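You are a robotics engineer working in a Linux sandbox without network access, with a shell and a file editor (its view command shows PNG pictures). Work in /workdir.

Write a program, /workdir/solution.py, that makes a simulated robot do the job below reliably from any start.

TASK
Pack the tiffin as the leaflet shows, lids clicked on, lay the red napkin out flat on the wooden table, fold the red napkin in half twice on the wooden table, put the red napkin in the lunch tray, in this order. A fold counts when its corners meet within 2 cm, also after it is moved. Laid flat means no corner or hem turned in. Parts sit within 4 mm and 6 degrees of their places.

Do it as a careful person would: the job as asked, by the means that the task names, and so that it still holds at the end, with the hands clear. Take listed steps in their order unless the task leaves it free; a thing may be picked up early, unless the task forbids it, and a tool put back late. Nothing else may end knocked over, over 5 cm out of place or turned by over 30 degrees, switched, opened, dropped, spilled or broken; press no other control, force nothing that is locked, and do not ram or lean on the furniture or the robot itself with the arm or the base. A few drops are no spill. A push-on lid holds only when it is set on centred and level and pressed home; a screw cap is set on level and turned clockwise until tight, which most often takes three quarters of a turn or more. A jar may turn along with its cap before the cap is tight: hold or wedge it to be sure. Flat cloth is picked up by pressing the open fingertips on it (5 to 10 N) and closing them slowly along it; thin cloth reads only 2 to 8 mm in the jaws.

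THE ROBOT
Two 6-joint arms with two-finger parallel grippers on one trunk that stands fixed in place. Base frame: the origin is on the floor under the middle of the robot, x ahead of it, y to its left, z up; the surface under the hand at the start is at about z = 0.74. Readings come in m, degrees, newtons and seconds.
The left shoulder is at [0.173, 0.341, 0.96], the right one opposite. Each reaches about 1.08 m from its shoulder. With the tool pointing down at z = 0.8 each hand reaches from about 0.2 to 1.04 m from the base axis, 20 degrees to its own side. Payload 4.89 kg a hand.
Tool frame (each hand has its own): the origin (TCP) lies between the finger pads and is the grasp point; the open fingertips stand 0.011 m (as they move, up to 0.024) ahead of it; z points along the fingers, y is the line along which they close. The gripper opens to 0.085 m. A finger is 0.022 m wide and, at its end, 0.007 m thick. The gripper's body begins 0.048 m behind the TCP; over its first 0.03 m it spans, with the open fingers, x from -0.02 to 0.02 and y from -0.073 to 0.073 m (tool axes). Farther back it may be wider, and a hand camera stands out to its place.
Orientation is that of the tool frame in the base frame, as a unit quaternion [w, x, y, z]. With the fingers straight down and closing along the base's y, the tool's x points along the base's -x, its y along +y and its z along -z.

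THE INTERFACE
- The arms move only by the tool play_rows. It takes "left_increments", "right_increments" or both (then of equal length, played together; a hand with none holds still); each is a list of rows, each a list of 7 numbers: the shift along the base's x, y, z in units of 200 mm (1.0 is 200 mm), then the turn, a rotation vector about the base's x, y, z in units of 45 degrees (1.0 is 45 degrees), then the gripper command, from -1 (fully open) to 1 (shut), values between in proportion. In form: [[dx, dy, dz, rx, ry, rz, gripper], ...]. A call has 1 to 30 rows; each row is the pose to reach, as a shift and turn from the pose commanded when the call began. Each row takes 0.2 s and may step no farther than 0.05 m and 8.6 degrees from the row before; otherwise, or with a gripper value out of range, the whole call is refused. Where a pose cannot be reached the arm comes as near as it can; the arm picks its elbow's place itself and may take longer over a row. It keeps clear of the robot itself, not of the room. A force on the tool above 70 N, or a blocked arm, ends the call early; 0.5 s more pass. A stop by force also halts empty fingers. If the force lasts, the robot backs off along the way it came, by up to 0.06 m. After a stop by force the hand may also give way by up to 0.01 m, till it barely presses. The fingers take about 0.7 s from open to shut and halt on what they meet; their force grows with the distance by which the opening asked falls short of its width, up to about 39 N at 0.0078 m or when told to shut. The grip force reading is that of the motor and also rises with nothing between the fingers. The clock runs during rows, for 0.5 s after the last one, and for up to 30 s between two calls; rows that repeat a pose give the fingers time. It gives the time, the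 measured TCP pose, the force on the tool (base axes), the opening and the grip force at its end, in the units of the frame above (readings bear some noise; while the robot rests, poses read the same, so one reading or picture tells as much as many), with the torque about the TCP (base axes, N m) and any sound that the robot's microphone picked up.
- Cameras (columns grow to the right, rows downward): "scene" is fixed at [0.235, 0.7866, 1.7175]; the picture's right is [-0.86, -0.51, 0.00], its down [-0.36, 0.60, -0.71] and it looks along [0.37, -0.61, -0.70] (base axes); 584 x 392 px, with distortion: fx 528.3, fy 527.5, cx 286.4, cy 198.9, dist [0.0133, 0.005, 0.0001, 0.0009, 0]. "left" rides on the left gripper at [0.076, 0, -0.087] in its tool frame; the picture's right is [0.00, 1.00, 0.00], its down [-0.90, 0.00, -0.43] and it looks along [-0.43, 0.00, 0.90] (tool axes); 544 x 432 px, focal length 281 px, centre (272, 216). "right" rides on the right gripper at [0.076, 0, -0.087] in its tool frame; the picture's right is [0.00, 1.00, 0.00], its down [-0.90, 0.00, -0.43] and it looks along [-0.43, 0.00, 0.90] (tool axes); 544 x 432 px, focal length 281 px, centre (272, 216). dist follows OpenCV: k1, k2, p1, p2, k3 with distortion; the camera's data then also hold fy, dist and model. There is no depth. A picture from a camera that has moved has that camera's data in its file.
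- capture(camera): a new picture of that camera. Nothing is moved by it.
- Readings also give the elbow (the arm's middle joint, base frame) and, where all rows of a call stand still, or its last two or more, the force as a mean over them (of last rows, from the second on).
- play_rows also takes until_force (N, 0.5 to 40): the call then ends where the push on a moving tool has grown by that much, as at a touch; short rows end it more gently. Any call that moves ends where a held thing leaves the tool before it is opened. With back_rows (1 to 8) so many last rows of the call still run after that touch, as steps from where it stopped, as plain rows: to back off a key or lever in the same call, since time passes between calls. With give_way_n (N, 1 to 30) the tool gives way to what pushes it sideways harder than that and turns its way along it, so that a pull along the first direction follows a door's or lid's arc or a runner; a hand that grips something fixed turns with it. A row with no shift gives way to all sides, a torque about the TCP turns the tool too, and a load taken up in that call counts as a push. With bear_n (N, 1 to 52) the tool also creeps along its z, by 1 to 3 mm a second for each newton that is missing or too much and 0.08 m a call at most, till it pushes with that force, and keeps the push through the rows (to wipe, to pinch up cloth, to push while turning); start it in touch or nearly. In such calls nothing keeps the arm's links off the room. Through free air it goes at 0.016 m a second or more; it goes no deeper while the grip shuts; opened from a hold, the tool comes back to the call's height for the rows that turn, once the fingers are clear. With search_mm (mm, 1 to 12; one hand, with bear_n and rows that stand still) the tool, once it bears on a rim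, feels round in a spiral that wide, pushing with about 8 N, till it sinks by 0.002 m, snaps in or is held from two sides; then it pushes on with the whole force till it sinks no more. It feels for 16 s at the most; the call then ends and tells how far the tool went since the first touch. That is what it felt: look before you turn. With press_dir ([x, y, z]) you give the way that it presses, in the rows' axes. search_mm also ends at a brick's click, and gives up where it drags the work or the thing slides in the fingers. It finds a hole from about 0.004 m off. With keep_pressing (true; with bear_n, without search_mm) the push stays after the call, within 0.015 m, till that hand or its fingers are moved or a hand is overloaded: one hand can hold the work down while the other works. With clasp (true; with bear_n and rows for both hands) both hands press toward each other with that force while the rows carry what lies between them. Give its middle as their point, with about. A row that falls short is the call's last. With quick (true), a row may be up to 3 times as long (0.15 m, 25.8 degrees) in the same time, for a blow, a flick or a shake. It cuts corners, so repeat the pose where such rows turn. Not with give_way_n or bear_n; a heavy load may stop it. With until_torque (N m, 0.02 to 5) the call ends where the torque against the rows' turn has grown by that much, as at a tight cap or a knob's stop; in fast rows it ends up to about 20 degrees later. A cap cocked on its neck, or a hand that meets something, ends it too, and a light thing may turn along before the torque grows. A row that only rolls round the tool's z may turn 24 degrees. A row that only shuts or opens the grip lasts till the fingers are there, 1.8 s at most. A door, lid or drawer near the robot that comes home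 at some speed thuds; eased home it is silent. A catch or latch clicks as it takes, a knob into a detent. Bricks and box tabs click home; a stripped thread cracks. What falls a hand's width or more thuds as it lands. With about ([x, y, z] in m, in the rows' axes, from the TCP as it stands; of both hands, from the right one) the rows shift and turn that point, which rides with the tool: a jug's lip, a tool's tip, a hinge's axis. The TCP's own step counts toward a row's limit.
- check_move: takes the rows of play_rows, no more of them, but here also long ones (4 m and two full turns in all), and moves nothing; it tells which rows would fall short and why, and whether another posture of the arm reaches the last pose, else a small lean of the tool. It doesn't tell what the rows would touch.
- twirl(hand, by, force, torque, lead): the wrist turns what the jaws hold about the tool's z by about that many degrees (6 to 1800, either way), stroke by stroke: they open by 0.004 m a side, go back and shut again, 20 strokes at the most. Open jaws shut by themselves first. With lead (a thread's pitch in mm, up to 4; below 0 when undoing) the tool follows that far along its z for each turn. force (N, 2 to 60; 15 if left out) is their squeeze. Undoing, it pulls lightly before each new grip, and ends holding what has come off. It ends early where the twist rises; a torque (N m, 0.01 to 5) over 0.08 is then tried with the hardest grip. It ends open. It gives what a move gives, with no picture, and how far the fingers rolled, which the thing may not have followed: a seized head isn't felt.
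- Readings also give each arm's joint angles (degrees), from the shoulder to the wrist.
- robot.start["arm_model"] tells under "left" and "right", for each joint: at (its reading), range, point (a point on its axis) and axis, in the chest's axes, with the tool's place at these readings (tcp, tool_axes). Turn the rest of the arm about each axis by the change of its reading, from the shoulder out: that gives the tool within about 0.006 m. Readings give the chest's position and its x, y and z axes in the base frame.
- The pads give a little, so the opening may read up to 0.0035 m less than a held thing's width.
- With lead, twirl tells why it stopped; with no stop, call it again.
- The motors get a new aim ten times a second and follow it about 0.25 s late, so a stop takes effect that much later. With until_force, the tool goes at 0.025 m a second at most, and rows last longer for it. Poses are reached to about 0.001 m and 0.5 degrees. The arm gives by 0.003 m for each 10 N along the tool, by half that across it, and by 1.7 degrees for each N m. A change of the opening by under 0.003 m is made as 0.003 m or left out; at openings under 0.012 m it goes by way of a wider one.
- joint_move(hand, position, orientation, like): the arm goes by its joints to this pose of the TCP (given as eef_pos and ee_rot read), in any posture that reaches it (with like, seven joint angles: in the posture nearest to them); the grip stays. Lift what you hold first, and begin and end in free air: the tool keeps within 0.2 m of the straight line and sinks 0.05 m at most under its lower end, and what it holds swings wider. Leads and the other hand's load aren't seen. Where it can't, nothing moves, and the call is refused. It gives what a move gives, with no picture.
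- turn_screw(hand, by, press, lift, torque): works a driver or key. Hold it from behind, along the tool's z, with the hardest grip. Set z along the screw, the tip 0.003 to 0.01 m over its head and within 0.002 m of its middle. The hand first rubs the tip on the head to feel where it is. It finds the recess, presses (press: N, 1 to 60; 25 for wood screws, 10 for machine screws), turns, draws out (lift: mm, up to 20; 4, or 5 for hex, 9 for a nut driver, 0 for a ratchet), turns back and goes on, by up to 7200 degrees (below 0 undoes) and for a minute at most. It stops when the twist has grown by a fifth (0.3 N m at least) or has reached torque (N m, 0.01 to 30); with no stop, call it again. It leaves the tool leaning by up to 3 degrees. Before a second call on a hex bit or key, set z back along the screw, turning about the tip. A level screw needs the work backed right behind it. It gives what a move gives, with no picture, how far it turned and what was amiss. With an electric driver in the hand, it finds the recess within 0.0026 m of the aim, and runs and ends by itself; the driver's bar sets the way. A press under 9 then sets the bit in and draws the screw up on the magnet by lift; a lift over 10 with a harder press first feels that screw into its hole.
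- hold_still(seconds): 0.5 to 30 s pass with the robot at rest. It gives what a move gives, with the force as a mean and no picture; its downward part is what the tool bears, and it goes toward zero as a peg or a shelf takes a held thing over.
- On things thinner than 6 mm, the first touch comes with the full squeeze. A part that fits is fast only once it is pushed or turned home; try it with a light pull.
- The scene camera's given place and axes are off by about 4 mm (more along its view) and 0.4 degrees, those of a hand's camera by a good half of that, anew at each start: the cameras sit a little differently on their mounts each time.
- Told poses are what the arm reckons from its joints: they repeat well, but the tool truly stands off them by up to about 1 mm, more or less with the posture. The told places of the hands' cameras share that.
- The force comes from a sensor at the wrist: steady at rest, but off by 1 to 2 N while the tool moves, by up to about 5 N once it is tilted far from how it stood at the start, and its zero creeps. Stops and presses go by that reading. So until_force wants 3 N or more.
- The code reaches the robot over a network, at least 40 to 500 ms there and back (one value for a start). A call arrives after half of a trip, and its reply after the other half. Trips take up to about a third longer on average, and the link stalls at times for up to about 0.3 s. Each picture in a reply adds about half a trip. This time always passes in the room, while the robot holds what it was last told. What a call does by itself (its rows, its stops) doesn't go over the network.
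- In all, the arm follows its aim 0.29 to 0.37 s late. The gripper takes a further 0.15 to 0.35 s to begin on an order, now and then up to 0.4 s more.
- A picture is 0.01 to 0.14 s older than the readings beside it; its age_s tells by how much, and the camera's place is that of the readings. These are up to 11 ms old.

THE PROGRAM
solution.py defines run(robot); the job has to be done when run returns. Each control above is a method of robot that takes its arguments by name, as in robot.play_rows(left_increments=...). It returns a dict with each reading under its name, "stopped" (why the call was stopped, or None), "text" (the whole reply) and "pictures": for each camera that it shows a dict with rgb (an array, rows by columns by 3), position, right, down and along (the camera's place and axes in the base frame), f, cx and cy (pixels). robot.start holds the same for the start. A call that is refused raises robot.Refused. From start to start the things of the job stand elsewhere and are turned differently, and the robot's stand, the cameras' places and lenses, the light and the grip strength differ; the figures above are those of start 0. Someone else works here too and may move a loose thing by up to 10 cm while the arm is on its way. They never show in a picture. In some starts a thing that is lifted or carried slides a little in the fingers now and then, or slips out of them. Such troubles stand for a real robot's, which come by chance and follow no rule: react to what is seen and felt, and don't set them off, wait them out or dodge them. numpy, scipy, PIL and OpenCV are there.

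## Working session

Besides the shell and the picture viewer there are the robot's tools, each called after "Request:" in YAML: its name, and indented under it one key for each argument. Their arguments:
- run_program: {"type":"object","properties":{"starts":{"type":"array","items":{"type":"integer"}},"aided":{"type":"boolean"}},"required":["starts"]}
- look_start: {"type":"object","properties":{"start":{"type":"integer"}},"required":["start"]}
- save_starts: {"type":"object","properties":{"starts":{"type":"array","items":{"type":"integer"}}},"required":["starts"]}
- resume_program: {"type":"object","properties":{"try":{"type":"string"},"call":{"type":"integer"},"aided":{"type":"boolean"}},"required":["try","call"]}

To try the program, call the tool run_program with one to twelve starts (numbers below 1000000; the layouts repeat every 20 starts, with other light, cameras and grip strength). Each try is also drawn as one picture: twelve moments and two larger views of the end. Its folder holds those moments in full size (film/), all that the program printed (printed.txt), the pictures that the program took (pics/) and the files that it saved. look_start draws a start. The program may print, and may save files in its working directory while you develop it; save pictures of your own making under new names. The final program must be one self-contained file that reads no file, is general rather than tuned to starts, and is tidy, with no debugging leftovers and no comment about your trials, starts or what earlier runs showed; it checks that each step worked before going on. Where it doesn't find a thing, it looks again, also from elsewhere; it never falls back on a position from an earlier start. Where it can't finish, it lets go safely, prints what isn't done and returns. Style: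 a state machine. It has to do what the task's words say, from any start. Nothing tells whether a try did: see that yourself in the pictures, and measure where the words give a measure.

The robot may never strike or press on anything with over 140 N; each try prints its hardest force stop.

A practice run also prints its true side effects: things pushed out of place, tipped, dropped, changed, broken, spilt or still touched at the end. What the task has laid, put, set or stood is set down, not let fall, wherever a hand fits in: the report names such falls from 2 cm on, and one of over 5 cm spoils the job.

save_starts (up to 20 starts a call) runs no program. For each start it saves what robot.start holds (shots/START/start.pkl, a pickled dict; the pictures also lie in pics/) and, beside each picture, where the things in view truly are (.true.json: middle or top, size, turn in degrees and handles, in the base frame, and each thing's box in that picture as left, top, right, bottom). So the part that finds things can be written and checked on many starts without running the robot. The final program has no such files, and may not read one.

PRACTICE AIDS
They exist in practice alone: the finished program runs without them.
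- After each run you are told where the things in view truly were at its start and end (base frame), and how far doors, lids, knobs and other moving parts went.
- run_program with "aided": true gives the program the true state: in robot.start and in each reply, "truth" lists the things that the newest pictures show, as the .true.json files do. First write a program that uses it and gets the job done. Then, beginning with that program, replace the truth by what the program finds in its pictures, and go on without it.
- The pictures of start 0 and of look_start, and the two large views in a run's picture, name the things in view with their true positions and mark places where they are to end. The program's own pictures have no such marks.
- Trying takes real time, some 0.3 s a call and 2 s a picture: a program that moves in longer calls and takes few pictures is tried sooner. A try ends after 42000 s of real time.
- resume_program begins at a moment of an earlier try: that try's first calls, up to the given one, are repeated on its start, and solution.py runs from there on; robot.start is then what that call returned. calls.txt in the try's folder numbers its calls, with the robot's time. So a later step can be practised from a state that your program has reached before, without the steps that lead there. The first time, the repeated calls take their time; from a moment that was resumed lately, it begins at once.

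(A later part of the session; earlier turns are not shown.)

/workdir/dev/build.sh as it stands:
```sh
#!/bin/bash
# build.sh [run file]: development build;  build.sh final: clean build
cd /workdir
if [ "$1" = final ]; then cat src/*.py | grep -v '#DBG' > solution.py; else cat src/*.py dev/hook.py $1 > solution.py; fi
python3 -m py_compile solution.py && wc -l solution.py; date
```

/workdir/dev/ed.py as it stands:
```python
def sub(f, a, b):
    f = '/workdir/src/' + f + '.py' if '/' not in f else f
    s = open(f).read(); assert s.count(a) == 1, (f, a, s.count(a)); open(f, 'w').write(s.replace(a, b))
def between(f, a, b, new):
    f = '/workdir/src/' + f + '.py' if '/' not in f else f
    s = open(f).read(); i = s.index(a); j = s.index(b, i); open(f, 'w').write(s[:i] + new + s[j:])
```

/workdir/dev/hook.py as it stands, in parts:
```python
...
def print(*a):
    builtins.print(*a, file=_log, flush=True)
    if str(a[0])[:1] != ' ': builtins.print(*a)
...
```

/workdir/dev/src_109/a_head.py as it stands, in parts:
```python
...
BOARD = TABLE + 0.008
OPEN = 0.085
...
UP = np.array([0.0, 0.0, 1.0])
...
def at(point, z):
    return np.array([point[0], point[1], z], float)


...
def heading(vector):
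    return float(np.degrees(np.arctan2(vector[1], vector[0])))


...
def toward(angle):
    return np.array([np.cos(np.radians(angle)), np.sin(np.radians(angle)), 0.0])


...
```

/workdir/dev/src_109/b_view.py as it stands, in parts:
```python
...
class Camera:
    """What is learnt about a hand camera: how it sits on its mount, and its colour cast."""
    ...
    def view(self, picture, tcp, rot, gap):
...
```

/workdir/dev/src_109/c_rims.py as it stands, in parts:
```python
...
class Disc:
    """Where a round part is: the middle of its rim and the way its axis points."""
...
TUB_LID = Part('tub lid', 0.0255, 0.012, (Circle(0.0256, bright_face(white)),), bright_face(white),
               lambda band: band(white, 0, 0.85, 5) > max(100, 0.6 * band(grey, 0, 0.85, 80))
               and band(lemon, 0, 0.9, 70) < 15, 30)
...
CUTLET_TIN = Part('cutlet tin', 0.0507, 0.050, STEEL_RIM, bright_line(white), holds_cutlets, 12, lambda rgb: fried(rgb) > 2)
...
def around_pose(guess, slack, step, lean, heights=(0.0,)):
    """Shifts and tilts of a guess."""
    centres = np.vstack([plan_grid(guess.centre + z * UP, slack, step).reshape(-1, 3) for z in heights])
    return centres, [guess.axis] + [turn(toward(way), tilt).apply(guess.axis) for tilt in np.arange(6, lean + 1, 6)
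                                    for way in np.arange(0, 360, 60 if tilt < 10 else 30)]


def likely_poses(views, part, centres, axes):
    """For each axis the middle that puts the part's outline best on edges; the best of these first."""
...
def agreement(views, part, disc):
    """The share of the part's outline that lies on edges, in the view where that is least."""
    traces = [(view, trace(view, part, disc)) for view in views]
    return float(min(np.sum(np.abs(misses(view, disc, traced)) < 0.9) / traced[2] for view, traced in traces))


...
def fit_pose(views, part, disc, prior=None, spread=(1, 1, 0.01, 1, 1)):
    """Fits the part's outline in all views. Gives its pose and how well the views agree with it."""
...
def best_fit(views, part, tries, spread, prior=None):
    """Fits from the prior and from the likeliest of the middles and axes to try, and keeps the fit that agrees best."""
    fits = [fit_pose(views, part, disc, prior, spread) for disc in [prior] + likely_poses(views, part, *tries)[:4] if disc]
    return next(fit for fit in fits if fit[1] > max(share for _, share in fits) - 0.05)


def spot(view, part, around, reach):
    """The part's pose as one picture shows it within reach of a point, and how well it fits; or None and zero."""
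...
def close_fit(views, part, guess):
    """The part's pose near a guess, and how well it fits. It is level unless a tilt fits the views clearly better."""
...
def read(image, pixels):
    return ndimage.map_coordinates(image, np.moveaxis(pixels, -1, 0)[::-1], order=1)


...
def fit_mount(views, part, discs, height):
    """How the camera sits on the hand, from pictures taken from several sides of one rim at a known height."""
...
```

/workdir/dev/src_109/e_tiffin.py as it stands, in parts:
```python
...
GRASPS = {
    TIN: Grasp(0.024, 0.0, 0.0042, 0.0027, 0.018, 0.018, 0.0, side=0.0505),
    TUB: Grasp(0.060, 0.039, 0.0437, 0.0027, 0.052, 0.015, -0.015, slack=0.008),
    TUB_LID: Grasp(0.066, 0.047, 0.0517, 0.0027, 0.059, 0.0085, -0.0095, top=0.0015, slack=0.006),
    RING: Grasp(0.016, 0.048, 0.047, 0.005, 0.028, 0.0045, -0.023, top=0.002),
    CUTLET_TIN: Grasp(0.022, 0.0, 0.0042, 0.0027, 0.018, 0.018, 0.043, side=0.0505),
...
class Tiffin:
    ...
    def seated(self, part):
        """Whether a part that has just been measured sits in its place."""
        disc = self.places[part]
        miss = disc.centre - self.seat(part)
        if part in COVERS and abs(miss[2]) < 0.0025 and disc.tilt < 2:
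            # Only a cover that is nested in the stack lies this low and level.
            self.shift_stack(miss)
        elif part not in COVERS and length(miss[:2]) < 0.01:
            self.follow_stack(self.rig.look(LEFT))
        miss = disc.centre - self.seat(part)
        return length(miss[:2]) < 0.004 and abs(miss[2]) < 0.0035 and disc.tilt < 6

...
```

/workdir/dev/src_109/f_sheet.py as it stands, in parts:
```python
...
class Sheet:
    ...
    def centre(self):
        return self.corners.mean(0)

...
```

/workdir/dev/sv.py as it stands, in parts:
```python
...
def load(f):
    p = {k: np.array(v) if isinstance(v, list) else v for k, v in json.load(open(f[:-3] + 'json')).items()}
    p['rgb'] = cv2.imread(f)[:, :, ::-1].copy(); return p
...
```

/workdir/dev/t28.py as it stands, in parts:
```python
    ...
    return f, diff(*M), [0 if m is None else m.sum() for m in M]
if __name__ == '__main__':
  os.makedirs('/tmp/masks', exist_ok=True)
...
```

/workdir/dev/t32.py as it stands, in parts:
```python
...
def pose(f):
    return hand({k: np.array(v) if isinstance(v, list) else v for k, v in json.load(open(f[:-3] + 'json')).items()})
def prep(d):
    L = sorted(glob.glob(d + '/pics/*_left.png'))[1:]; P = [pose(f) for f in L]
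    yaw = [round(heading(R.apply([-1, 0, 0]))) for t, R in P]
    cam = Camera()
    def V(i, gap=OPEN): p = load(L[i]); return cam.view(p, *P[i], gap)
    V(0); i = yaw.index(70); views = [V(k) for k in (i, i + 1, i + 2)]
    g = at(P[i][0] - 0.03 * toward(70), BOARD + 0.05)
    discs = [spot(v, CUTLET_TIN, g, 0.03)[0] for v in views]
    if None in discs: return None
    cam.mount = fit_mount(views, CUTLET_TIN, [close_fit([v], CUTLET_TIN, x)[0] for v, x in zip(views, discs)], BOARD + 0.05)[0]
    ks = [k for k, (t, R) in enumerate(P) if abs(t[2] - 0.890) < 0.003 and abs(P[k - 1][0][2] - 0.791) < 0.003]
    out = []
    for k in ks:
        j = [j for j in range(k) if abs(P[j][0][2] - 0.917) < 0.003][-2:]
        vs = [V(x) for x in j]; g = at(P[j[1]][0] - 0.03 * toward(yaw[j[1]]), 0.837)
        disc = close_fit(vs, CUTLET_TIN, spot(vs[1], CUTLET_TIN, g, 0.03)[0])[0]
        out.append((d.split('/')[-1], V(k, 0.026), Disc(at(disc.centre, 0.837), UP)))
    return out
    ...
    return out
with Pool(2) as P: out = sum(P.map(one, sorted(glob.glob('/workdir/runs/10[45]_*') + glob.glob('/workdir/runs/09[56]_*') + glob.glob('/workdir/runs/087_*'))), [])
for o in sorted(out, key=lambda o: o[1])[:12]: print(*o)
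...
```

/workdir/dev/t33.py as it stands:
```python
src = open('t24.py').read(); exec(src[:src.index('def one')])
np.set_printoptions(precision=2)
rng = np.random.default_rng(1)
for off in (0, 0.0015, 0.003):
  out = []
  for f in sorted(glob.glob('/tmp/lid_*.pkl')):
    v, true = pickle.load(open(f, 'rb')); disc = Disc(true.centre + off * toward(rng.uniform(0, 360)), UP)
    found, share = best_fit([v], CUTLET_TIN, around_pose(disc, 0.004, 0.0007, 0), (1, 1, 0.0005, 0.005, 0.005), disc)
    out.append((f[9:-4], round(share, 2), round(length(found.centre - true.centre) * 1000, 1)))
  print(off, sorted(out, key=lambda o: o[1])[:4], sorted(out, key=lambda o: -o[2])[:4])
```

View /workdir/v/a.png

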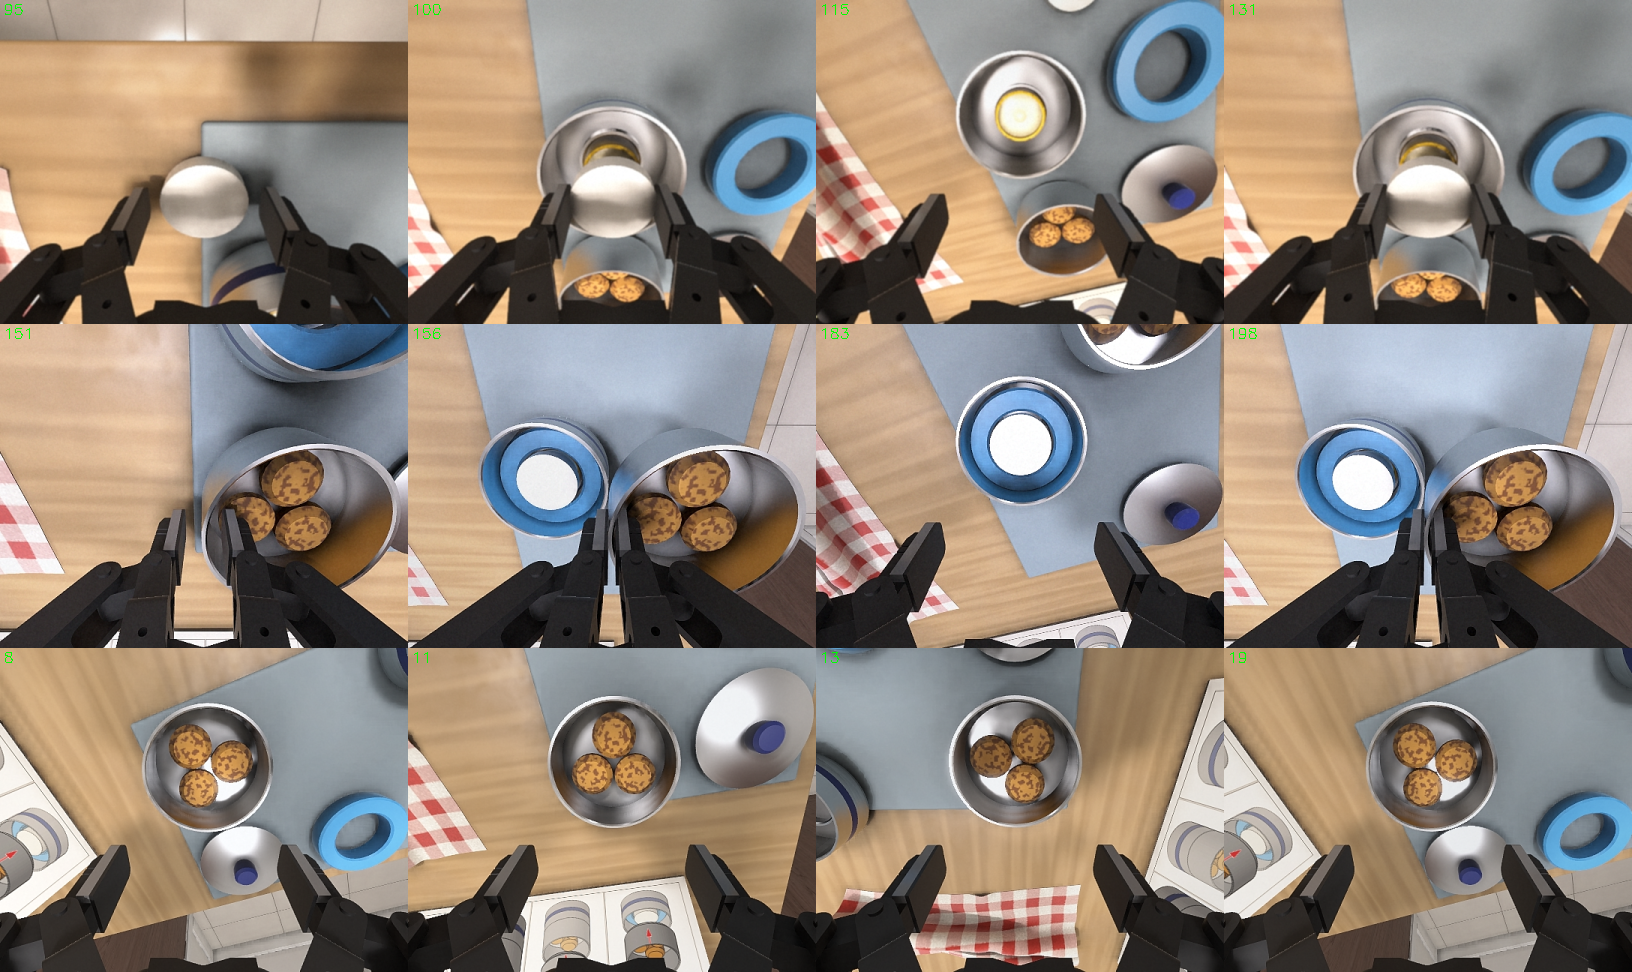

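```bash
cd /workdir && cat > dev/probe2.py <<'E'
def run(robot):
    s = robot.start
    print(s['stopped'], {k: s[k] for k in s if k.startswith('left') and 'joint' not in k and 'elbow' not in k}, s.get('heard'))
    for c in ('left', 'scene'):
        r = robot.capture(camera=c)
        t = r['truth']; t = t.get('things', t) if isinstance(t, dict) else t
        print([(x['name'], x['centre'], x.get('tilt')) for x in t if 'tub' in x['name'] or ' tin' in x['name']])
E
cp dev/probe2.py solution.py
```

```text
(no output)
```

Request:
resume_program:
  try: "109_start290"
  call: 131
  aided: true

```text
start 290: the program ran to its end; ended at 219 s after 2 calls; force stops 0; side effects: tiffin high is still touched; picture: runs/110_start290/film.png
truly, at the start (base frame, m): bottom tiffin tin middle [0.607, 0.177, 0.768], turned 86.0 degrees; mini mayo tub middle [0.529, 0.448, 0.76], turned 50.0 degrees; cooling ring middle [0.679, 0.405, 0.758], turned -89.0 degrees; cutlet tin middle [0.813, 0.274, 0.773], turned -89.0 degrees; white tub lid middle [0.575, 0.286, 0.755], turned -89.0 degrees; tiffin lid middle [0.812, 0.404, 0.765], turned -89.0 degrees; red napkin middle [0.734, 0.007, 0.754], its own corners [[0.901, 0.091, 0.741], [0.894, -0.088, 0.744], [0.569, -0.078, 0.741], [0.573, 0.087, 0.742]], 40% lying open; wooden table top [0.892, 0.005, 0.74], turned -90.0 degrees; lunch tray top [0.691, -0.323, 0.744], turned -90.0 degrees; lunch tray middle [0.691, -0.323, 0.749], turned -90.0 degrees; tiffin board middle [0.705, 0.337, 0.744], turned -89.0 degrees
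truly, at the end (base frame, m): bottom tiffin tin middle [0.684, 0.275, 0.771], turned 86.0 degrees; cutlet tin middle [0.684, 0.275, 0.812], turned -92.0 degrees; tiffin lid middle [0.812, 0.404, 0.765], turned -89.0 degrees; red napkin middle [0.734, 0.007, 0.754], its own corners [[0.901, 0.091, 0.741], [0.894, -0.088, 0.744], [0.569, -0.078, 0.741], [0.573, 0.087, 0.742]], 40% lying open; wooden table top [0.892, 0.005, 0.74], turned -90.0 degrees; lunch tray top [0.691, -0.323, 0.744], turned -90.0 degrees; tiffin board middle [0.705, 0.337, 0.744], turned -89.0 degrees; lunch tray middle [0.691, -0.323, 0.749], turned -90.0 degrees; tiffin leaflet middle [1.081, 0.125, 0.873], turned -90.0 degrees
stopped in row 8 (left hand): the force on the tool changed by as much as was asked; the commanded pose now lies on the row's line, as far along as the tool got {'left_eef_pos': [0.6845, 0.2249, 0.8469], 'left_ee_rot': [-0.003, -0.003, 1.0, 0.003], 'left_contact_force': [0.0, -0.1, -1.7], 'left_wrist_torque': [-0.1, 0.02, 0.02], 'left_finger_gap': 0.0041, 'left_finger_force': 27.9} None
[('bottom tiffin tin', [0.684, 0.275, 0.771], 0), ('mini mayo tub', [0.684, 0.275, 0.766], 0), ('cutlet tin', [0.684, 0.275, 0.812], 0), ('white tub lid', [0.684, 0.275, 0.779], 0)]
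[('bottom tiffin tin', [0.684, 0.275, 0.771], 0), ('cutlet tin', [0.684, 0.275, 0.812], 0)]
```

Request:
resume_program:
  try: "109_start288"
  call: 83
  aided: true

```text
start 288: the program ran to its end; ended at 140 s after 2 calls; force stops 0; side effects: tiffin pot lid is still touched; picture: runs/111_start288/film.png
truly, at the start (base frame, m): bottom tiffin tin middle [0.626, 0.169, 0.771], turned -90.0 degrees; mini mayo tub middle [0.48, 0.306, 0.759], turned 49.0 degrees; cooling ring middle [0.631, 0.301, 0.758], turned -90.0 degrees; cutlet tin middle [0.764, 0.169, 0.773], turned -90.0 degrees; white tub lid middle [0.511, 0.089, 0.751], turned 173.0 degrees; tiffin lid middle [0.764, 0.299, 0.765], turned -90.0 degrees; red napkin middle [0.684, -0.093, 0.754], its own corners [[0.851, -0.009, 0.741], [0.844, -0.189, 0.744], [0.519, -0.178, 0.741], [0.523, -0.013, 0.742]], 40% lying open; wooden table top [0.842, -0.095, 0.74], turned -90.0 degrees; lunch tray top [0.641, -0.423, 0.744], turned -90.0 degrees; tiffin board middle [0.656, 0.233, 0.744], turned -90.0 degrees; lunch tray middle [0.641, -0.423, 0.749], turned -90.0 degrees; tiffin leaflet middle [1.031, 0.025, 0.873], turned -90.0 degrees
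truly, at the end (base frame, m): bottom tiffin tin middle [0.626, 0.169, 0.771], turned -90.0 degrees; mini mayo tub middle [0.626, 0.169, 0.766], turned 47.0 degrees; cooling ring middle [0.631, 0.301, 0.758], turned -90.0 degrees; cutlet tin middle [0.764, 0.169, 0.773], turned -90.0 degrees; white tub lid middle [0.626, 0.169, 0.78], turned 169.0 degrees; tiffin lid middle [0.764, 0.299, 0.765], turned -90.0 degrees; red napkin middle [0.684, -0.093, 0.754], its own corners [[0.851, -0.009, 0.741], [0.844, -0.189, 0.744], [0.519, -0.178, 0.741], [0.523, -0.013, 0.742]], 40% lying open; wooden table top [0.842, -0.095, 0.74], turned -90.0 degrees; lunch tray top [0.641, -0.423, 0.744], turned -90.0 degrees; tiffin board middle [0.656, 0.233, 0.744], turned -90.0 degrees; lunch tray middle [0.641, -0.423, 0.749], turned -90.0 degrees; tiffin leaflet middle [1.031, 0.025, 0.873], turned -90.0 degrees
stopped in row 14 (left hand): the force on the tool changed by as much as was asked; the commanded pose now lies on the row's line, as far along as the tool got {'left_eef_pos': [0.6257, 0.1695, 0.801], 'left_ee_rot': [-0.001, -0.001, 1.0, 0.002], 'left_contact_force': [0.1, 0.3, 1.7], 'left_wrist_torque': [-0.07, -0.01, 0.01], 'left_finger_gap': 0.0508, 'left_finger_force': 20.7} None
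[('bottom tiffin tin', [0.626, 0.169, 0.771], 0), ('mini mayo tub', [0.626, 0.169, 0.766], 0), ('cutlet tin', [0.764, 0.169, 0.773], 0), ('white tub lid', [0.626, 0.169, 0.78], 0)]
[('bottom tiffin tin', [0.626, 0.169, 0.771], 0), ('mini mayo tub', [0.626, 0.169, 0.766], 0), ('cutlet tin', [0.764, 0.169, 0.773], 0), ('white tub lid', [0.626, 0.169, 0.78], 0)]
```

```bash
cd /workdir/dev && cat > t34.py <<'E'
src3 = open('t32.py').read(); exec(src3[:src3.index('def prep')])
for d, part, pairs in (('109_start290', CUTLET_TIN, ((151, 156), (193, 198))), ('109_start288', TUB_LID, ((95, 100), (127, 131)))):
    L = sorted(glob.glob('/workdir/runs/' + d + '/pics/*_left.png'))[1:]; P = [pose(f) for f in L]; N = [int(f[-12:-9]) for f in L]
    yaw = [round(heading(R.apply([-1, 0, 0]))) for t, R in P]
    cam = Camera()
    def V(i, gap=OPEN): p = load(L[i]); return cam.view(p, *P[i], gap)
    V(0); i = yaw.index(70); views = [V(k) for k in (i, i + 1, i + 2)]
    g = at(P[i][0] - 0.03 * toward(70), BOARD + 0.05)
    discs = [spot(v, CUTLET_TIN, g, 0.03)[0] for v in views]
    cam.mount = fit_mount(views, CUTLET_TIN, [close_fit([v], CUTLET_TIN, x)[0] for v, x in zip(views, discs)], BOARD + 0.05)[0]
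    for a, b in pairs:
        i, j = N.index(a), N.index(b); G = GRASPS[part]
        vs = [V(i - 2), V(i - 1)]; disc = close_fit(vs, part, spot(vs[1], part, at(P[i][0] + [0, G.side, 0], BOARD + part.height), 0.03)[0])[0]
        print(d, 'measured', disc.centre * 1000, disc.tilt, 'tcp', P[i][0] * 1000)
        off = P[i][1].inv().apply(at(disc.centre, BOARD + part.height) - P[i][0]); off[1] = np.sign(off[1]) * G.side
        exp = Disc(P[j][0] + P[j][1].apply(off), P[j][1].apply(-UP)); v = V(j, G.width)
        sp = (1, 1, 0.0015, 0.012, 0.012)
        for name, start in (('prior', exp), ('likely', likely_poses([v], part, *around_pose(exp, 0.0028, 0.0007, 0, (0.0, -0.001, -0.002)))[0]), ('deep', likely_poses([v], part, *around_pose(exp, 0.0028, 0.0007, 0, (-0.003, -0.004, -0.005)))[0])):
            f, s = fit_pose([v], part, start, exp, sp); print('  ', name, (f.centre - exp.centre) * 1000, round(f.tilt, 1), round(s, 2))
E
python3 t34.py; grep -h "   short" ../runs/0[89]*/log.txt ../runs/10[0-3]*/log.txt | awk '{print int($2+10.5)-10, $3}' | sort -n | uniq -c; grep -h "SEARCHED" ../runs/0[5-9]*/log.txt ../runs/10[0-3]*/log.txt | head -30
```

```text
109_start290 measured [813.16 273.68 798.36] 0.19724573341535956 tcp [814.35 222.21 804.01]
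   prior [ 0.31  0.54 -0.95] 0.4 0.77
   likely [ 0.95  0.76 -2.74] 0.5 0.79
   deep [ 0.93  0.74 -2.76] 0.5 0.78
109_start290 measured [608.27 384.37 798.22] 0.24427357337683175 tcp [608.31 333.38 804.53]
   prior [-0.99  0.45 -0.47] 0.7 0.87
   likely [-1.02  0.45 -0.43] 0.7 0.87
   deep [-0.37  0.6  -2.13] 1.1 0.75
109_start288 measured [536.17 112.52 760.7 ] 0.666818430080978 tcp [536.36 112.15 773.01]
   prior [-0.2   0.95  0.12] 0.5 0.92
   likely [-0.2   0.95  0.13] 0.5 0.89
   deep [-0.19  0.95  0.12] 0.5 0.89
109_start288 measured [538.24 241.84 760.24] 0.6500201910665931 tcp [538.68 241.29 772.36]
   prior [-0.2   0.98 -0.23] 0.7 0.86
   likely [-0.2   0.99 -0.24] 0.7 0.86
   deep [-0.19  0.98 -0.26] 0.7 0.86
      1 -3 True
      9 -2 True
     45 -1 True
     55 0 True
     76 1 True
      2 3 True
      1 5 True
SEARCHED cutlet tin [-0.2 -1.3  0.1]
SEARCHED tub lid [-1.4 -0.9  0.5]
SEARCHED cutlet tin [-1.4 -0.9 -0.4]
SEARCHED tub lid [-0.1  1.5 -0.8]
SEARCHED tub lid [-0.1  0.3  0.1]
SEARCHED cutlet tin [-0.6  1.1 -1.7]
SEARCHED tub lid [-1.3 -2.  -0.5]
SEARCHED tub lid [ 1.5  2.2 -0.4]
```

```bash
cd /workdir/dev && python3 - <<'E'
from ed import *
sub('c_rims', '''    """Fits from the prior and from the likeliest of the middles and axes to try, and keeps the fit that agrees best."""
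    fits = [fit_pose(views, part, disc, prior, spread) for disc in [prior] + likely_poses(views, part, *tries)[:4] if disc]
''', '''    """Fits from the likeliest of the middles and axes to try, then from the prior, and keeps the fit that agrees best."""
    fits = [fit_pose(views, part, disc, prior, spread) for disc in likely_poses(views, part, *tries)[:4] + [prior] if disc]
''')
E
python3 t33.py; cat > t35.py <<'E'
src3 = open('t32.py').read(); exec(src3[:src3.index('def prep')])
def one(d):
    L = sorted(glob.glob(d + '/pics/*_left.png'))[1:14]; P = [pose(f) for f in L]
    yaw = [round(heading(R.apply([-1, 0, 0]))) for t, R in P]
    cam = Camera(); out = []
    def V(i, gap=OPEN): p = load(L[i]); return cam.view(p, *P[i], gap)
    V(0); V(1)
    for i in [k for k, y in enumerate(yaw[:-2]) if abs(y - 70) < 2 and abs(yaw[k + 2] + 90) < 2]:
        views = [V(k) for k in (i, i + 1, i + 2)]
        g = at(P[i][0] - 0.03 * toward(70), P[i][0][2] - 0.08)
        discs = [spot(v, CUTLET_TIN, g, 0.03)[0] for v in views]
        if None in discs: continue
        fits = [close_fit([v], CUTLET_TIN, x)[0] for v, x in zip(views, discs)]
        m, disc = fit_mount(views, CUTLET_TIN, fits, BOARD + 0.05)
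        out.append((d[-12:], round(agreement(views, CUTLET_TIN, disc), 2), m * 1000, np.array([f.centre[2] * 1000 for f in fits]), np.array([f.tilt for f in fits]), round(disc.tilt, 1)))
    return out
if __name__ == '__main__':
  with Pool(2) as P: out = sum(P.map(one, sorted(glob.glob('/workdir/runs/10[459]_*') + glob.glob('/workdir/runs/09[56]_*') + glob.glob('/workdir/runs/087_*'))), [])
  for o in sorted(out, key=lambda o: o[1])[:8] + [o for o in out if '296' in o[0]]: print(*o)
  print(len(out), np.percentile([o[1] for o in out], [10, 50, 90]))
E
python3 t35.py
```

```text
0 [('095_start244_0', 0.53, 0.6), ('096_start253_0', 0.54, 0.7), ('087_start237_0', 0.55, 0.5), ('095_start239_0', 0.55, 0.7)] [('096_start257_0', 0.66, 1.3), ('104_start265_0', 0.69, 1.3), ('095_start249_0', 0.66, 1.2), ('087_start236_0', 0.7, 1.1)]
0.0015 [('095_start239_0', 0.53, 0.5), ('095_start244_0', 0.53, 0.8), ('087_start237_0', 0.54, 0.5), ('096_start253_0', 0.54, 0.7)] [('096_start257_0', 0.66, 1.3), ('104_start265_0', 0.69, 1.3), ('104_start267_0', 0.61, 1.3), ('087_start236_0', 0.68, 1.2)]
0.003 [('095_start239_0', 0.53, 0.5), ('095_start244_0', 0.53, 0.7), ('087_start237_0', 0.54, 0.5), ('096_start262_0', 0.54, 0.5)] [('095_start246_0', 0.65, 1.4), ('096_start257_0', 0.66, 1.3), ('104_start265_0', 0.69, 1.3), ('105_start285_0', 0.63, 1.3)]
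109_start296 0.37 [ 1.29 -0.44  1.98  0.48  1.    0.4 ] [799.69 799.88 800.41] [0.22 0.08 0.17] 0.8
104_start274 0.61 [ 0.81 -2.4   0.1  -0.33  0.24  0.01] [799.11 799.47 799.77] [0.27 0.1  0.31] 0.5
087_start239 0.65 [ 0.44 -1.44  1.57 -0.42  0.09  0.05] [800.12 798.12 799.92] [0.22 0.29 0.21] 0.5
096_start263 0.66 [ 2.28 -2.29 -4.39 -0.37  0.57  0.15] [795.06 794.77 795.24] [0.04 0.06 0.35] 0.1
105_start286 0.66 [-1.24 -0.59  1.87 -0.87  0.11  0.08] [799.61 800.15 800.27] [0.22 0.09 0.41] 0.3
095_start239 0.68 [ 0.44 -1.36  1.58  0.04  0.17  0.04] [800.1  800.36 800.03] [0.13 0.2  0.23] 0.4
104_start264 0.68 [ 0.81  0.53 -0.18 -0.9  -0.07 -0.14] [797.47 797.76 797.66] [0.17 0.2  0.35] 0.2
095_start242 0.69 [ 0.79 -0.51  3.38 -1.25  0.3   0.1 ] [801.28 800.98 801.63] [0.1  0.2  0.43] 0.5
109_start296 0.37 [ 1.29 -0.44  1.98  0.48  1.    0.4 ] [799.69 799.88 800.41] [0.22 0.08 0.17] 0.8
109_start296 0.72 [ 1.41 -0.81  1.89 -0.03  0.48  0.27] [800.16 799.92 800.23] [0.2  0.06 0.23] 0.2
66 [0.69 0.74 0.79]
```

```bash
cd /workdir && dev/build.sh final && diff dev/solution_109.py solution.py
```

```text
1994 solution.py
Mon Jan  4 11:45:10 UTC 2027
439,440c439,440
<     """Fits from the prior and from the likeliest of the middles and axes to try, and keeps the fit that agrees best."""
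<     fits = [fit_pose(views, part, disc, prior, spread) for disc in [prior] + likely_poses(views, part, *tries)[:4] if disc]
---
>     """Fits from the likeliest of the middles and axes to try, then from the prior, and keeps the fit that agrees best."""
>     fits = [fit_pose(views, part, disc, prior, spread) for disc in likely_poses(views, part, *tries)[:4] + [prior] if disc]
```

Request:
run_program:
  starts: [299,300,301,302,303,304,305,306,307,308,309,310]

```text
start 299: the program ran to its end; ended at 658 s after 377 calls; force stops 0; side effects: none; picture: runs/112_start299/film.png
truly, at the start (base frame, m): bottom tiffin tin middle [0.576, 0.169, 0.771], turned -90.0 degrees; mini mayo tub middle [0.449, 0.321, 0.762], turned 167.0 degrees; cooling ring middle [0.581, 0.301, 0.758], turned -90.0 degrees; cutlet tin middle [0.714, 0.169, 0.773], turned -90.0 degrees; white tub lid middle [0.444, 0.11, 0.752], turned -18.0 degrees; tiffin lid middle [0.714, 0.299, 0.765], turned -90.0 degrees; red napkin middle [0.634, -0.093, 0.754], its own corners [[0.801, -0.009, 0.741], [0.794, -0.188, 0.744], [0.469, -0.178, 0.741], [0.473, -0.013, 0.742]], 40% lying open; wooden table top [0.793, -0.095, 0.74], turned -90.0 degrees; lunch tray top [0.591, -0.423, 0.744], turned -90.0 degrees; tiffin board middle [0.606, 0.233, 0.744], turned -90.0 degrees; lunch tray middle [0.591, -0.423, 0.749], turned -90.0 degrees
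truly, at the end (base frame, m): bottom tiffin tin middle [0.576, 0.169, 0.771], turned -90.0 degrees; cutlet tin middle [0.576, 0.168, 0.812], turned -90.0 degrees; tiffin lid middle [0.576, 0.168, 0.847], turned -90.0 degrees; red napkin middle [0.591, -0.425, 0.746], its own corners [[0.509, -0.514, 0.747], [0.506, -0.515, 0.745], [0.507, -0.511, 0.746], [0.506, -0.504, 0.748]], 26% lying open; wooden table top [0.793, -0.095, 0.74], turned -90.0 degrees; lunch tray top [0.591, -0.423, 0.744], turned -90.0 degrees; lunch tray middle [0.591, -0.423, 0.749], turned -90.0 degrees; tiffin board middle [0.606, 0.233, 0.744], turned -90.0 degrees

start 300: the program ran to its end; ended at 636 s after 380 calls; force stops 0; side effects: none; picture: runs/112_start300/film.png
truly, at the start (base frame, m): bottom tiffin tin middle [0.676, 0.269, 0.771], turned -90.0 degrees; mini mayo tub middle [0.575, 0.343, 0.762], turned 104.0 degrees; cooling ring middle [0.681, 0.401, 0.758], turned -90.0 degrees; cutlet tin middle [0.814, 0.269, 0.773], turned -90.0 degrees; white tub lid middle [0.556, 0.26, 0.755], turned -48.0 degrees; tiffin lid middle [0.814, 0.399, 0.765], turned -90.0 degrees; red napkin middle [0.734, 0.007, 0.754], its own corners [[0.901, 0.091, 0.741], [0.894, -0.089, 0.744], [0.569, -0.078, 0.741], [0.573, 0.087, 0.742]], 40% lying open; wooden table top [0.892, 0.005, 0.74], turned -90.0 degrees; lunch tray top [0.665, -0.324, 0.744], turned -89.0 degrees; lunch tray middle [0.665, -0.324, 0.749], turned -89.0 degrees; tiffin board middle [0.706, 0.333, 0.744], turned -90.0 degrees
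truly, at the end (base frame, m): bottom tiffin tin middle [0.677, 0.269, 0.771], turned -90.0 degrees; cutlet tin middle [0.676, 0.269, 0.812], turned -90.0 degrees; tiffin lid middle [0.676, 0.269, 0.847], turned -88.0 degrees; red napkin middle [0.665, -0.327, 0.746], its own corners [[0.586, -0.419, 0.748], [0.58, -0.414, 0.745], [0.58, -0.412, 0.746], [0.582, -0.414, 0.748]], 26% lying open; wooden table top [0.892, 0.005, 0.74], turned -90.0 degrees; lunch tray top [0.665, -0.324, 0.744], turned -89.0 degrees; lunch tray middle [0.665, -0.324, 0.749], turned -89.0 degrees; tiffin board middle [0.706, 0.333, 0.744], turned -90.0 degrees
While putting a part in the tiffin: the tiffin lid is not between the fingers

start 301: the program ran to its end; ended at 721 s after 374 calls; force stops 0; side effects: none; picture: runs/112_start301/film.png
truly, at the start (base frame, m): bottom tiffin tin middle [0.576, 0.119, 0.771], turned -90.0 degrees; mini mayo tub middle [0.446, 0.218, 0.762], turned -34.0 degrees; cooling ring middle [0.581, 0.251, 0.758], turned -90.0 degrees; cutlet tin middle [0.714, 0.119, 0.773], turned -90.0 degrees; white tub lid middle [0.471, 0.113, 0.755], turned 20.0 degrees; tiffin lid middle [0.714, 0.249, 0.765], turned -90.0 degrees; red napkin middle [0.634, -0.143, 0.754], its own corners [[0.801, -0.059, 0.741], [0.794, -0.239, 0.744], [0.469, -0.228, 0.741], [0.473, -0.063, 0.742]], 40% lying open; wooden table top [0.792, -0.145, 0.74], turned -90.0 degrees; lunch tray top [0.591, -0.473, 0.744], turned -90.0 degrees; lunch tray middle [0.591, -0.473, 0.749], turned -90.0 degrees; tiffin board middle [0.606, 0.183, 0.744], turned -90.0 degrees
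truly, at the end (base frame, m): bottom tiffin tin middle [0.577, 0.119, 0.771], turned -90.0 degrees; cutlet tin middle [0.577, 0.118, 0.812], turned -90.0 degrees; tiffin lid middle [0.577, 0.118, 0.847], turned -90.0 degrees; red napkin middle [0.59, -0.474, 0.746], its own corners [[0.509, -0.56, 0.748], [0.504, -0.563, 0.745], [0.505, -0.561, 0.746], [0.506, -0.558, 0.748]], 26% lying open; wooden table top [0.792, -0.145, 0.74], turned -90.0 degrees; lunch tray top [0.591, -0.473, 0.744], turned -90.0 degrees; lunch tray middle [0.591, -0.473, 0.749], turned -90.0 degrees; tiffin board middle [0.606, 0.183, 0.744], turned -90.0 degrees

start 302: the program ran to its end; ended at 744 s after 406 calls; force stops 0; side effects: none; picture: runs/112_start302/film.png
truly, at the start (base frame, m): bottom tiffin tin middle [0.626, 0.169, 0.771], turned -90.0 degrees; mini mayo tub middle [0.539, 0.349, 0.762], turned -172.0 degrees; cooling ring middle [0.631, 0.301, 0.758], turned -90.0 degrees; cutlet tin middle [0.764, 0.169, 0.773], turned -90.0 degrees; white tub lid middle [0.492, 0.264, 0.755], turned -20.0 degrees; tiffin lid middle [0.764, 0.299, 0.765], turned -90.0 degrees; red napkin middle [0.684, -0.093, 0.754], its own corners [[0.851, -0.009, 0.741], [0.844, -0.189, 0.744], [0.519, -0.178, 0.741], [0.523, -0.013, 0.742]], 40% lying open; wooden table top [0.842, -0.095, 0.74], turned -90.0 degrees; lunch tray top [0.641, -0.423, 0.744], turned -90.0 degrees; tiffin board middle [0.656, 0.233, 0.744], turned -90.0 degrees; lunch tray middle [0.641, -0.423, 0.749], turned -90.0 degrees
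truly, at the end (base frame, m): bottom tiffin tin middle [0.627, 0.169, 0.771], turned -90.0 degrees; cutlet tin middle [0.627, 0.168, 0.812], turned -90.0 degrees; tiffin lid middle [0.627, 0.168, 0.847], turned -90.0 degrees; red napkin middle [0.642, -0.422, 0.747], its own corners [[0.564, -0.513, 0.747], [0.555, -0.511, 0.745], [0.556, -0.506, 0.746], [0.56, -0.507, 0.747]], 26% lying open; wooden table top [0.842, -0.095, 0.74], turned -90.0 degrees; lunch tray top [0.641, -0.423, 0.744], turned -90.0 degrees; lunch tray middle [0.641, -0.423, 0.749], turned -90.0 degrees; tiffin board middle [0.656, 0.233, 0.744], turned -90.0 degrees
While putting a part in the tiffin: the cooling ring is not between the fingers

start 303: the program ran to its end; ended at 674 s after 367 calls; force stops 0; side effects: none; picture: runs/112_start303/film.png
truly, at the start (base frame, m): bottom tiffin tin middle [0.576, 0.169, 0.771], turned -90.0 degrees; mini mayo tub middle [0.46, 0.103, 0.76], turned 32.0 degrees; cooling ring middle [0.581, 0.301, 0.758], turned -90.0 degrees; cutlet tin middle [0.714, 0.169, 0.773], turned -90.0 degrees; white tub lid middle [0.443, 0.223, 0.755], turned 40.0 degrees; tiffin lid middle [0.714, 0.299, 0.765], turned -90.0 degrees; red napkin middle [0.634, -0.093, 0.754], its own corners [[0.801, -0.009, 0.741], [0.794, -0.189, 0.744], [0.469, -0.178, 0.741], [0.473, -0.013, 0.742]], 40% lying open; wooden table top [0.792, -0.095, 0.74], turned -90.0 degrees; lunch tray top [0.591, -0.423, 0.744], turned -90.0 degrees; lunch tray middle [0.591, -0.423, 0.749], turned -90.0 degrees; tiffin board middle [0.606, 0.233, 0.744], turned -90.0 degrees
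truly, at the end (base frame, m): bottom tiffin tin middle [0.577, 0.169, 0.771], turned -90.0 degrees; cutlet tin middle [0.576, 0.169, 0.812], turned -90.0 degrees; tiffin lid middle [0.576, 0.169, 0.847], turned -90.0 degrees; red napkin middle [0.592, -0.428, 0.746], its own corners [[0.511, -0.513, 0.748], [0.504, -0.513, 0.745], [0.503, -0.511, 0.745], [0.508, -0.51, 0.747]], 25% lying open; wooden table top [0.792, -0.095, 0.74], turned -90.0 degrees; lunch tray top [0.591, -0.423, 0.744], turned -90.0 degrees; lunch tray middle [0.591, -0.423, 0.749], turned -90.0 degrees; tiffin board middle [0.606, 0.233, 0.744], turned -90.0 degrees

start 304: the program ran to its end; ended at 638 s after 397 calls; force stops 0; side effects: none; picture: runs/112_start304/film.png
truly, at the start (base frame, m): bottom tiffin tin middle [0.724, 0.169, 0.771], turned -91.0 degrees; mini mayo tub middle [0.609, 0.326, 0.762], turned 130.0 degrees; cooling ring middle [0.731, 0.301, 0.758], turned -91.0 degrees; cutlet tin middle [0.862, 0.166, 0.773], turned -91.0 degrees; white tub lid middle [0.597, 0.098, 0.751], turned -172.0 degrees; tiffin lid middle [0.864, 0.296, 0.765], turned -91.0 degrees; red napkin middle [0.784, -0.093, 0.754], its own corners [[0.951, -0.009, 0.741], [0.944, -0.188, 0.744], [0.619, -0.178, 0.741], [0.623, -0.013, 0.742]], 40% lying open; wooden table top [0.943, -0.095, 0.74], turned -90.0 degrees; lunch tray top [0.741, -0.423, 0.744], turned -90.0 degrees; lunch tray middle [0.741, -0.423, 0.749], turned -90.0 degrees; tiffin board middle [0.755, 0.232, 0.744], turned -91.0 degrees
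truly, at the end (base frame, m): bottom tiffin tin middle [0.725, 0.168, 0.771], turned -91.0 degrees; cutlet tin middle [0.725, 0.168, 0.812], turned -91.0 degrees; tiffin lid middle [0.725, 0.168, 0.847], turned -91.0 degrees; red napkin middle [0.743, -0.42, 0.746], its own corners [[0.663, -0.505, 0.749], [0.658, -0.506, 0.745], [0.658, -0.508, 0.745], [0.656, -0.508, 0.75]], 25% lying open; wooden table top [0.943, -0.095, 0.74], turned -90.0 degrees; lunch tray top [0.741, -0.423, 0.744], turned -90.0 degrees; lunch tray middle [0.741, -0.423, 0.749], turned -90.0 degrees; tiffin board middle [0.755, 0.232, 0.744], turned -91.0 degrees
While putting a part in the tiffin: the cooling ring is not between the fingers

start 305: the program ran to its end; ended at 794 s after 368 calls; force stops 0; side effects: none; picture: runs/112_start305/film.png
truly, at the start (base frame, m): bottom tiffin tin middle [0.726, 0.277, 0.771], turned -90.0 degrees; mini mayo tub middle [0.581, 0.424, 0.759], turned 161.0 degrees; cooling ring middle [0.731, 0.409, 0.758], turned -90.0 degrees; cutlet tin middle [0.864, 0.277, 0.773], turned -90.0 degrees; white tub lid middle [0.592, 0.307, 0.755], turned -14.0 degrees; tiffin lid middle [0.864, 0.407, 0.765], turned -90.0 degrees; red napkin middle [0.784, 0.007, 0.754], its own corners [[0.951, 0.091, 0.741], [0.944, -0.088, 0.744], [0.619, -0.078, 0.741], [0.623, 0.087, 0.742]], 40% lying open; wooden table top [0.942, 0.005, 0.74], turned -90.0 degrees; lunch tray top [0.741, -0.323, 0.744], turned -90.0 degrees; lunch tray middle [0.741, -0.323, 0.749], turned -90.0 degrees; tiffin board middle [0.756, 0.341, 0.744], turned -90.0 degrees
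truly, at the end (base frame, m): bottom tiffin tin middle [0.725, 0.276, 0.771], turned -99.0 degrees; cutlet tin middle [0.725, 0.275, 0.812], turned -90.0 degrees; tiffin lid middle [0.725, 0.275, 0.847], turned -98.0 degrees; red napkin middle [0.738, -0.326, 0.746], its own corners [[0.657, -0.414, 0.748], [0.653, -0.413, 0.745], [0.652, -0.411, 0.745], [0.654, -0.412, 0.748]], 26% lying open; wooden table top [0.942, 0.005, 0.74], turned -90.0 degrees; lunch tray top [0.741, -0.323, 0.744], turned -90.0 degrees; lunch tray middle [0.741, -0.323, 0.749], turned -90.0 degrees; tiffin board middle [0.756, 0.341, 0.744], turned -90.0 degrees

start 306: the program ran to its end; ended at 653 s after 384 calls; force stops 0; side effects: none; picture: runs/112_start306/film.png
truly, at the start (base frame, m): bottom tiffin tin middle [0.626, 0.219, 0.771], turned -90.0 degrees; mini mayo tub middle [0.507, 0.302, 0.762], turned -4.0 degrees; cooling ring middle [0.631, 0.351, 0.758], turned -90.0 degrees; cutlet tin middle [0.764, 0.219, 0.773], turned -90.0 degrees; white tub lid middle [0.507, 0.149, 0.752], turned -59.0 degrees; tiffin lid middle [0.764, 0.349, 0.765], turned -90.0 degrees; red napkin middle [0.684, -0.043, 0.754], its own corners [[0.851, 0.041, 0.741], [0.844, -0.138, 0.744], [0.519, -0.128, 0.741], [0.523, 0.037, 0.742]], 40% lying open; wooden table top [0.843, -0.045, 0.74], turned -90.0 degrees; lunch tray top [0.641, -0.373, 0.744], turned -90.0 degrees; lunch tray middle [0.641, -0.373, 0.749], turned -90.0 degrees; tiffin board middle [0.656, 0.283, 0.744], turned -90.0 degrees
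truly, at the end (base frame, m): bottom tiffin tin middle [0.627, 0.219, 0.771], turned -90.0 degrees; cutlet tin middle [0.627, 0.218, 0.812], turned -90.0 degrees; tiffin lid middle [0.627, 0.218, 0.847], turned -90.0 degrees; red napkin middle [0.642, -0.374, 0.746], its own corners [[0.56, -0.46, 0.748], [0.558, -0.462, 0.745], [0.563, -0.463, 0.745], [0.556, -0.459, 0.748]], 26% lying open; wooden table top [0.843, -0.045, 0.74], turned -90.0 degrees; lunch tray top [0.641, -0.373, 0.744], turned -90.0 degrees; lunch tray middle [0.641, -0.373, 0.749], turned -90.0 degrees; tiffin board middle [0.656, 0.283, 0.744], turned -90.0 degrees

start 307: the program ran to its end; ended at 641 s after 371 calls; force stops 0; side effects: none; picture: runs/112_start307/film.png
truly, at the start (base frame, m): bottom tiffin tin middle [0.623, 0.177, 0.771], turned -90.0 degrees; mini mayo tub middle [0.519, 0.22, 0.762], turned -166.0 degrees; cooling ring middle [0.628, 0.309, 0.758], turned -90.0 degrees; cutlet tin middle [0.761, 0.177, 0.773], turned -90.0 degrees; white tub lid middle [0.524, 0.099, 0.751], turned 71.0 degrees; tiffin lid middle [0.761, 0.307, 0.765], turned -90.0 degrees; red napkin middle [0.684, -0.093, 0.754], its own corners [[0.851, -0.009, 0.741], [0.844, -0.189, 0.744], [0.519, -0.178, 0.741], [0.523, -0.013, 0.742]], 40% lying open; wooden table top [0.842, -0.095, 0.74], turned -90.0 degrees; lunch tray top [0.619, -0.427, 0.744], turned -92.0 degrees; lunch tray middle [0.619, -0.427, 0.749], turned -92.0 degrees; tiffin board middle [0.653, 0.241, 0.744], turned -90.0 degrees
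truly, at the end (base frame, m): bottom tiffin tin middle [0.624, 0.176, 0.771], turned -90.0 degrees; cutlet tin middle [0.623, 0.176, 0.812], turned -90.0 degrees; tiffin lid middle [0.623, 0.176, 0.847], turned -90.0 degrees; red napkin middle [0.622, -0.427, 0.747], its own corners [[0.537, -0.516, 0.749], [0.534, -0.505, 0.745], [0.532, -0.507, 0.746], [0.534, -0.508, 0.747]], 26% lying open; wooden table top [0.842, -0.095, 0.74], turned -90.0 degrees; lunch tray top [0.619, -0.427, 0.744], turned -92.0 degrees; lunch tray middle [0.619, -0.427, 0.749], turned -92.0 degrees; tiffin board middle [0.653, 0.241, 0.744], turned -90.0 degrees

start 308: the program ran to its end; ended at 647 s after 370 calls; force stops 0; side effects: none; picture: runs/112_start308/film.png
truly, at the start (base frame, m): bottom tiffin tin middle [0.626, 0.169, 0.771], turned -90.0 degrees; mini mayo tub middle [0.48, 0.306, 0.759], turned 49.0 degrees; cooling ring middle [0.631, 0.301, 0.758], turned -90.0 degrees; cutlet tin middle [0.764, 0.169, 0.773], turned -90.0 degrees; white tub lid middle [0.511, 0.09, 0.751], turned 173.0 degrees; tiffin lid middle [0.764, 0.299, 0.765], turned -90.0 degrees; red napkin middle [0.684, -0.093, 0.754], its own corners [[0.851, -0.009, 0.741], [0.844, -0.188, 0.744], [0.519, -0.178, 0.741], [0.523, -0.013, 0.742]], 40% lying open; wooden table top [0.843, -0.095, 0.74], turned -90.0 degrees; lunch tray top [0.641, -0.423, 0.744], turned -90.0 degrees; lunch tray middle [0.641, -0.423, 0.749], turned -90.0 degrees; tiffin board middle [0.656, 0.233, 0.744], turned -90.0 degrees
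truly, at the end (base frame, m): bottom tiffin tin middle [0.627, 0.169, 0.771], turned -90.0 degrees; cutlet tin middle [0.626, 0.168, 0.812], turned -90.0 degrees; tiffin lid middle [0.626, 0.168, 0.847], turned -90.0 degrees; red napkin middle [0.64, -0.426, 0.746], its own corners [[0.558, -0.511, 0.748], [0.555, -0.515, 0.745], [0.555, -0.511, 0.746], [0.555, -0.505, 0.748]], 26% lying open; wooden table top [0.843, -0.095, 0.74], turned -90.0 degrees; lunch tray top [0.641, -0.423, 0.744], turned -90.0 degrees; lunch tray middle [0.641, -0.423, 0.749], turned -90.0 degrees; tiffin board middle [0.656, 0.233, 0.744], turned -90.0 degrees

start 309: the program ran to its end; ended at 668 s after 370 calls; force stops 0; side effects: none; picture: runs/112_start309/film.png
truly, at the start (base frame, m): bottom tiffin tin middle [0.526, 0.319, 0.771], turned -90.0 degrees; mini mayo tub middle [0.425, 0.401, 0.762], turned -75.0 degrees; cooling ring middle [0.531, 0.451, 0.758], turned -90.0 degrees; cutlet tin middle [0.664, 0.319, 0.773], turned -90.0 degrees; white tub lid middle [0.389, 0.257, 0.751], turned -57.0 degrees; tiffin lid middle [0.664, 0.449, 0.765], turned -90.0 degrees; red napkin middle [0.584, 0.057, 0.754], its own corners [[0.751, 0.141, 0.741], [0.744, -0.039, 0.744], [0.419, -0.028, 0.741], [0.423, 0.137, 0.742]], 40% lying open; wooden table top [0.742, 0.055, 0.74], turned -90.0 degrees; lunch tray top [0.541, -0.273, 0.744], turned -90.0 degrees; tiffin board middle [0.556, 0.383, 0.744], turned -90.0 degrees; lunch tray middle [0.541, -0.273, 0.749], turned -90.0 degrees; tiffin leaflet middle [0.931, 0.175, 0.873], turned -90.0 degrees
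truly, at the end (base frame, m): bottom tiffin tin middle [0.527, 0.319, 0.771], turned -90.0 degrees; cutlet tin middle [0.526, 0.319, 0.812], turned -90.0 degrees; tiffin lid middle [0.526, 0.319, 0.847], turned -90.0 degrees; red napkin middle [0.542, -0.271, 0.746], its own corners [[0.464, -0.359, 0.747], [0.455, -0.358, 0.745], [0.455, -0.355, 0.746], [0.459, -0.355, 0.747]], 25% lying open; wooden table top [0.742, 0.055, 0.74], turned -90.0 degrees; lunch tray top [0.541, -0.273, 0.744], turned -90.0 degrees; lunch tray middle [0.541, -0.273, 0.749], turned -90.0 degrees; tiffin board middle [0.556, 0.383, 0.744], turned -90.0 degrees

start 310: the program ran to its end; ended at 677 s after 388 calls; force stops 0; side effects: none; picture: runs/112_start310/film.png
truly, at the start (base frame, m): bottom tiffin tin middle [0.607, 0.177, 0.768], turned 86.0 degrees; mini mayo tub middle [0.529, 0.447, 0.76], turned 50.0 degrees; cooling ring middle [0.679, 0.405, 0.758], turned -89.0 degrees; cutlet tin middle [0.813, 0.274, 0.773], turned -89.0 degrees; white tub lid middle [0.575, 0.286, 0.755], turned -89.0 degrees; tiffin lid middle [0.812, 0.404, 0.765], turned -89.0 degrees; red napkin middle [0.734, 0.007, 0.754], its own corners [[0.901, 0.091, 0.741], [0.894, -0.089, 0.744], [0.569, -0.078, 0.741], [0.573, 0.087, 0.742]], 40% lying open; wooden table top [0.892, 0.005, 0.74], turned -90.0 degrees; lunch tray top [0.691, -0.323, 0.744], turned -90.0 degrees; lunch tray middle [0.691, -0.323, 0.749], turned -90.0 degrees; tiffin board middle [0.705, 0.337, 0.744], turned -89.0 degrees
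truly, at the end (base frame, m): bottom tiffin tin middle [0.682, 0.274, 0.771], turned 87.0 degrees; cutlet tin middle [0.682, 0.274, 0.812], turned -89.0 degrees; tiffin lid middle [0.682, 0.274, 0.847], turned -89.0 degrees; red napkin middle [0.688, -0.326, 0.746], its own corners [[0.607, -0.414, 0.748], [0.6, -0.411, 0.745], [0.6, -0.406, 0.746], [0.605, -0.411, 0.748]], 27% lying open; wooden table top [0.892, 0.005, 0.74], turned -90.0 degrees; lunch tray top [0.691, -0.323, 0.744], turned -90.0 degrees; lunch tray middle [0.691, -0.323, 0.749], turned -90.0 degrees; tiffin board middle [0.705, 0.337, 0.744], turned -89.0 degrees
While standing the bottom tin level: the bottom tin slipped out of the fingers
```

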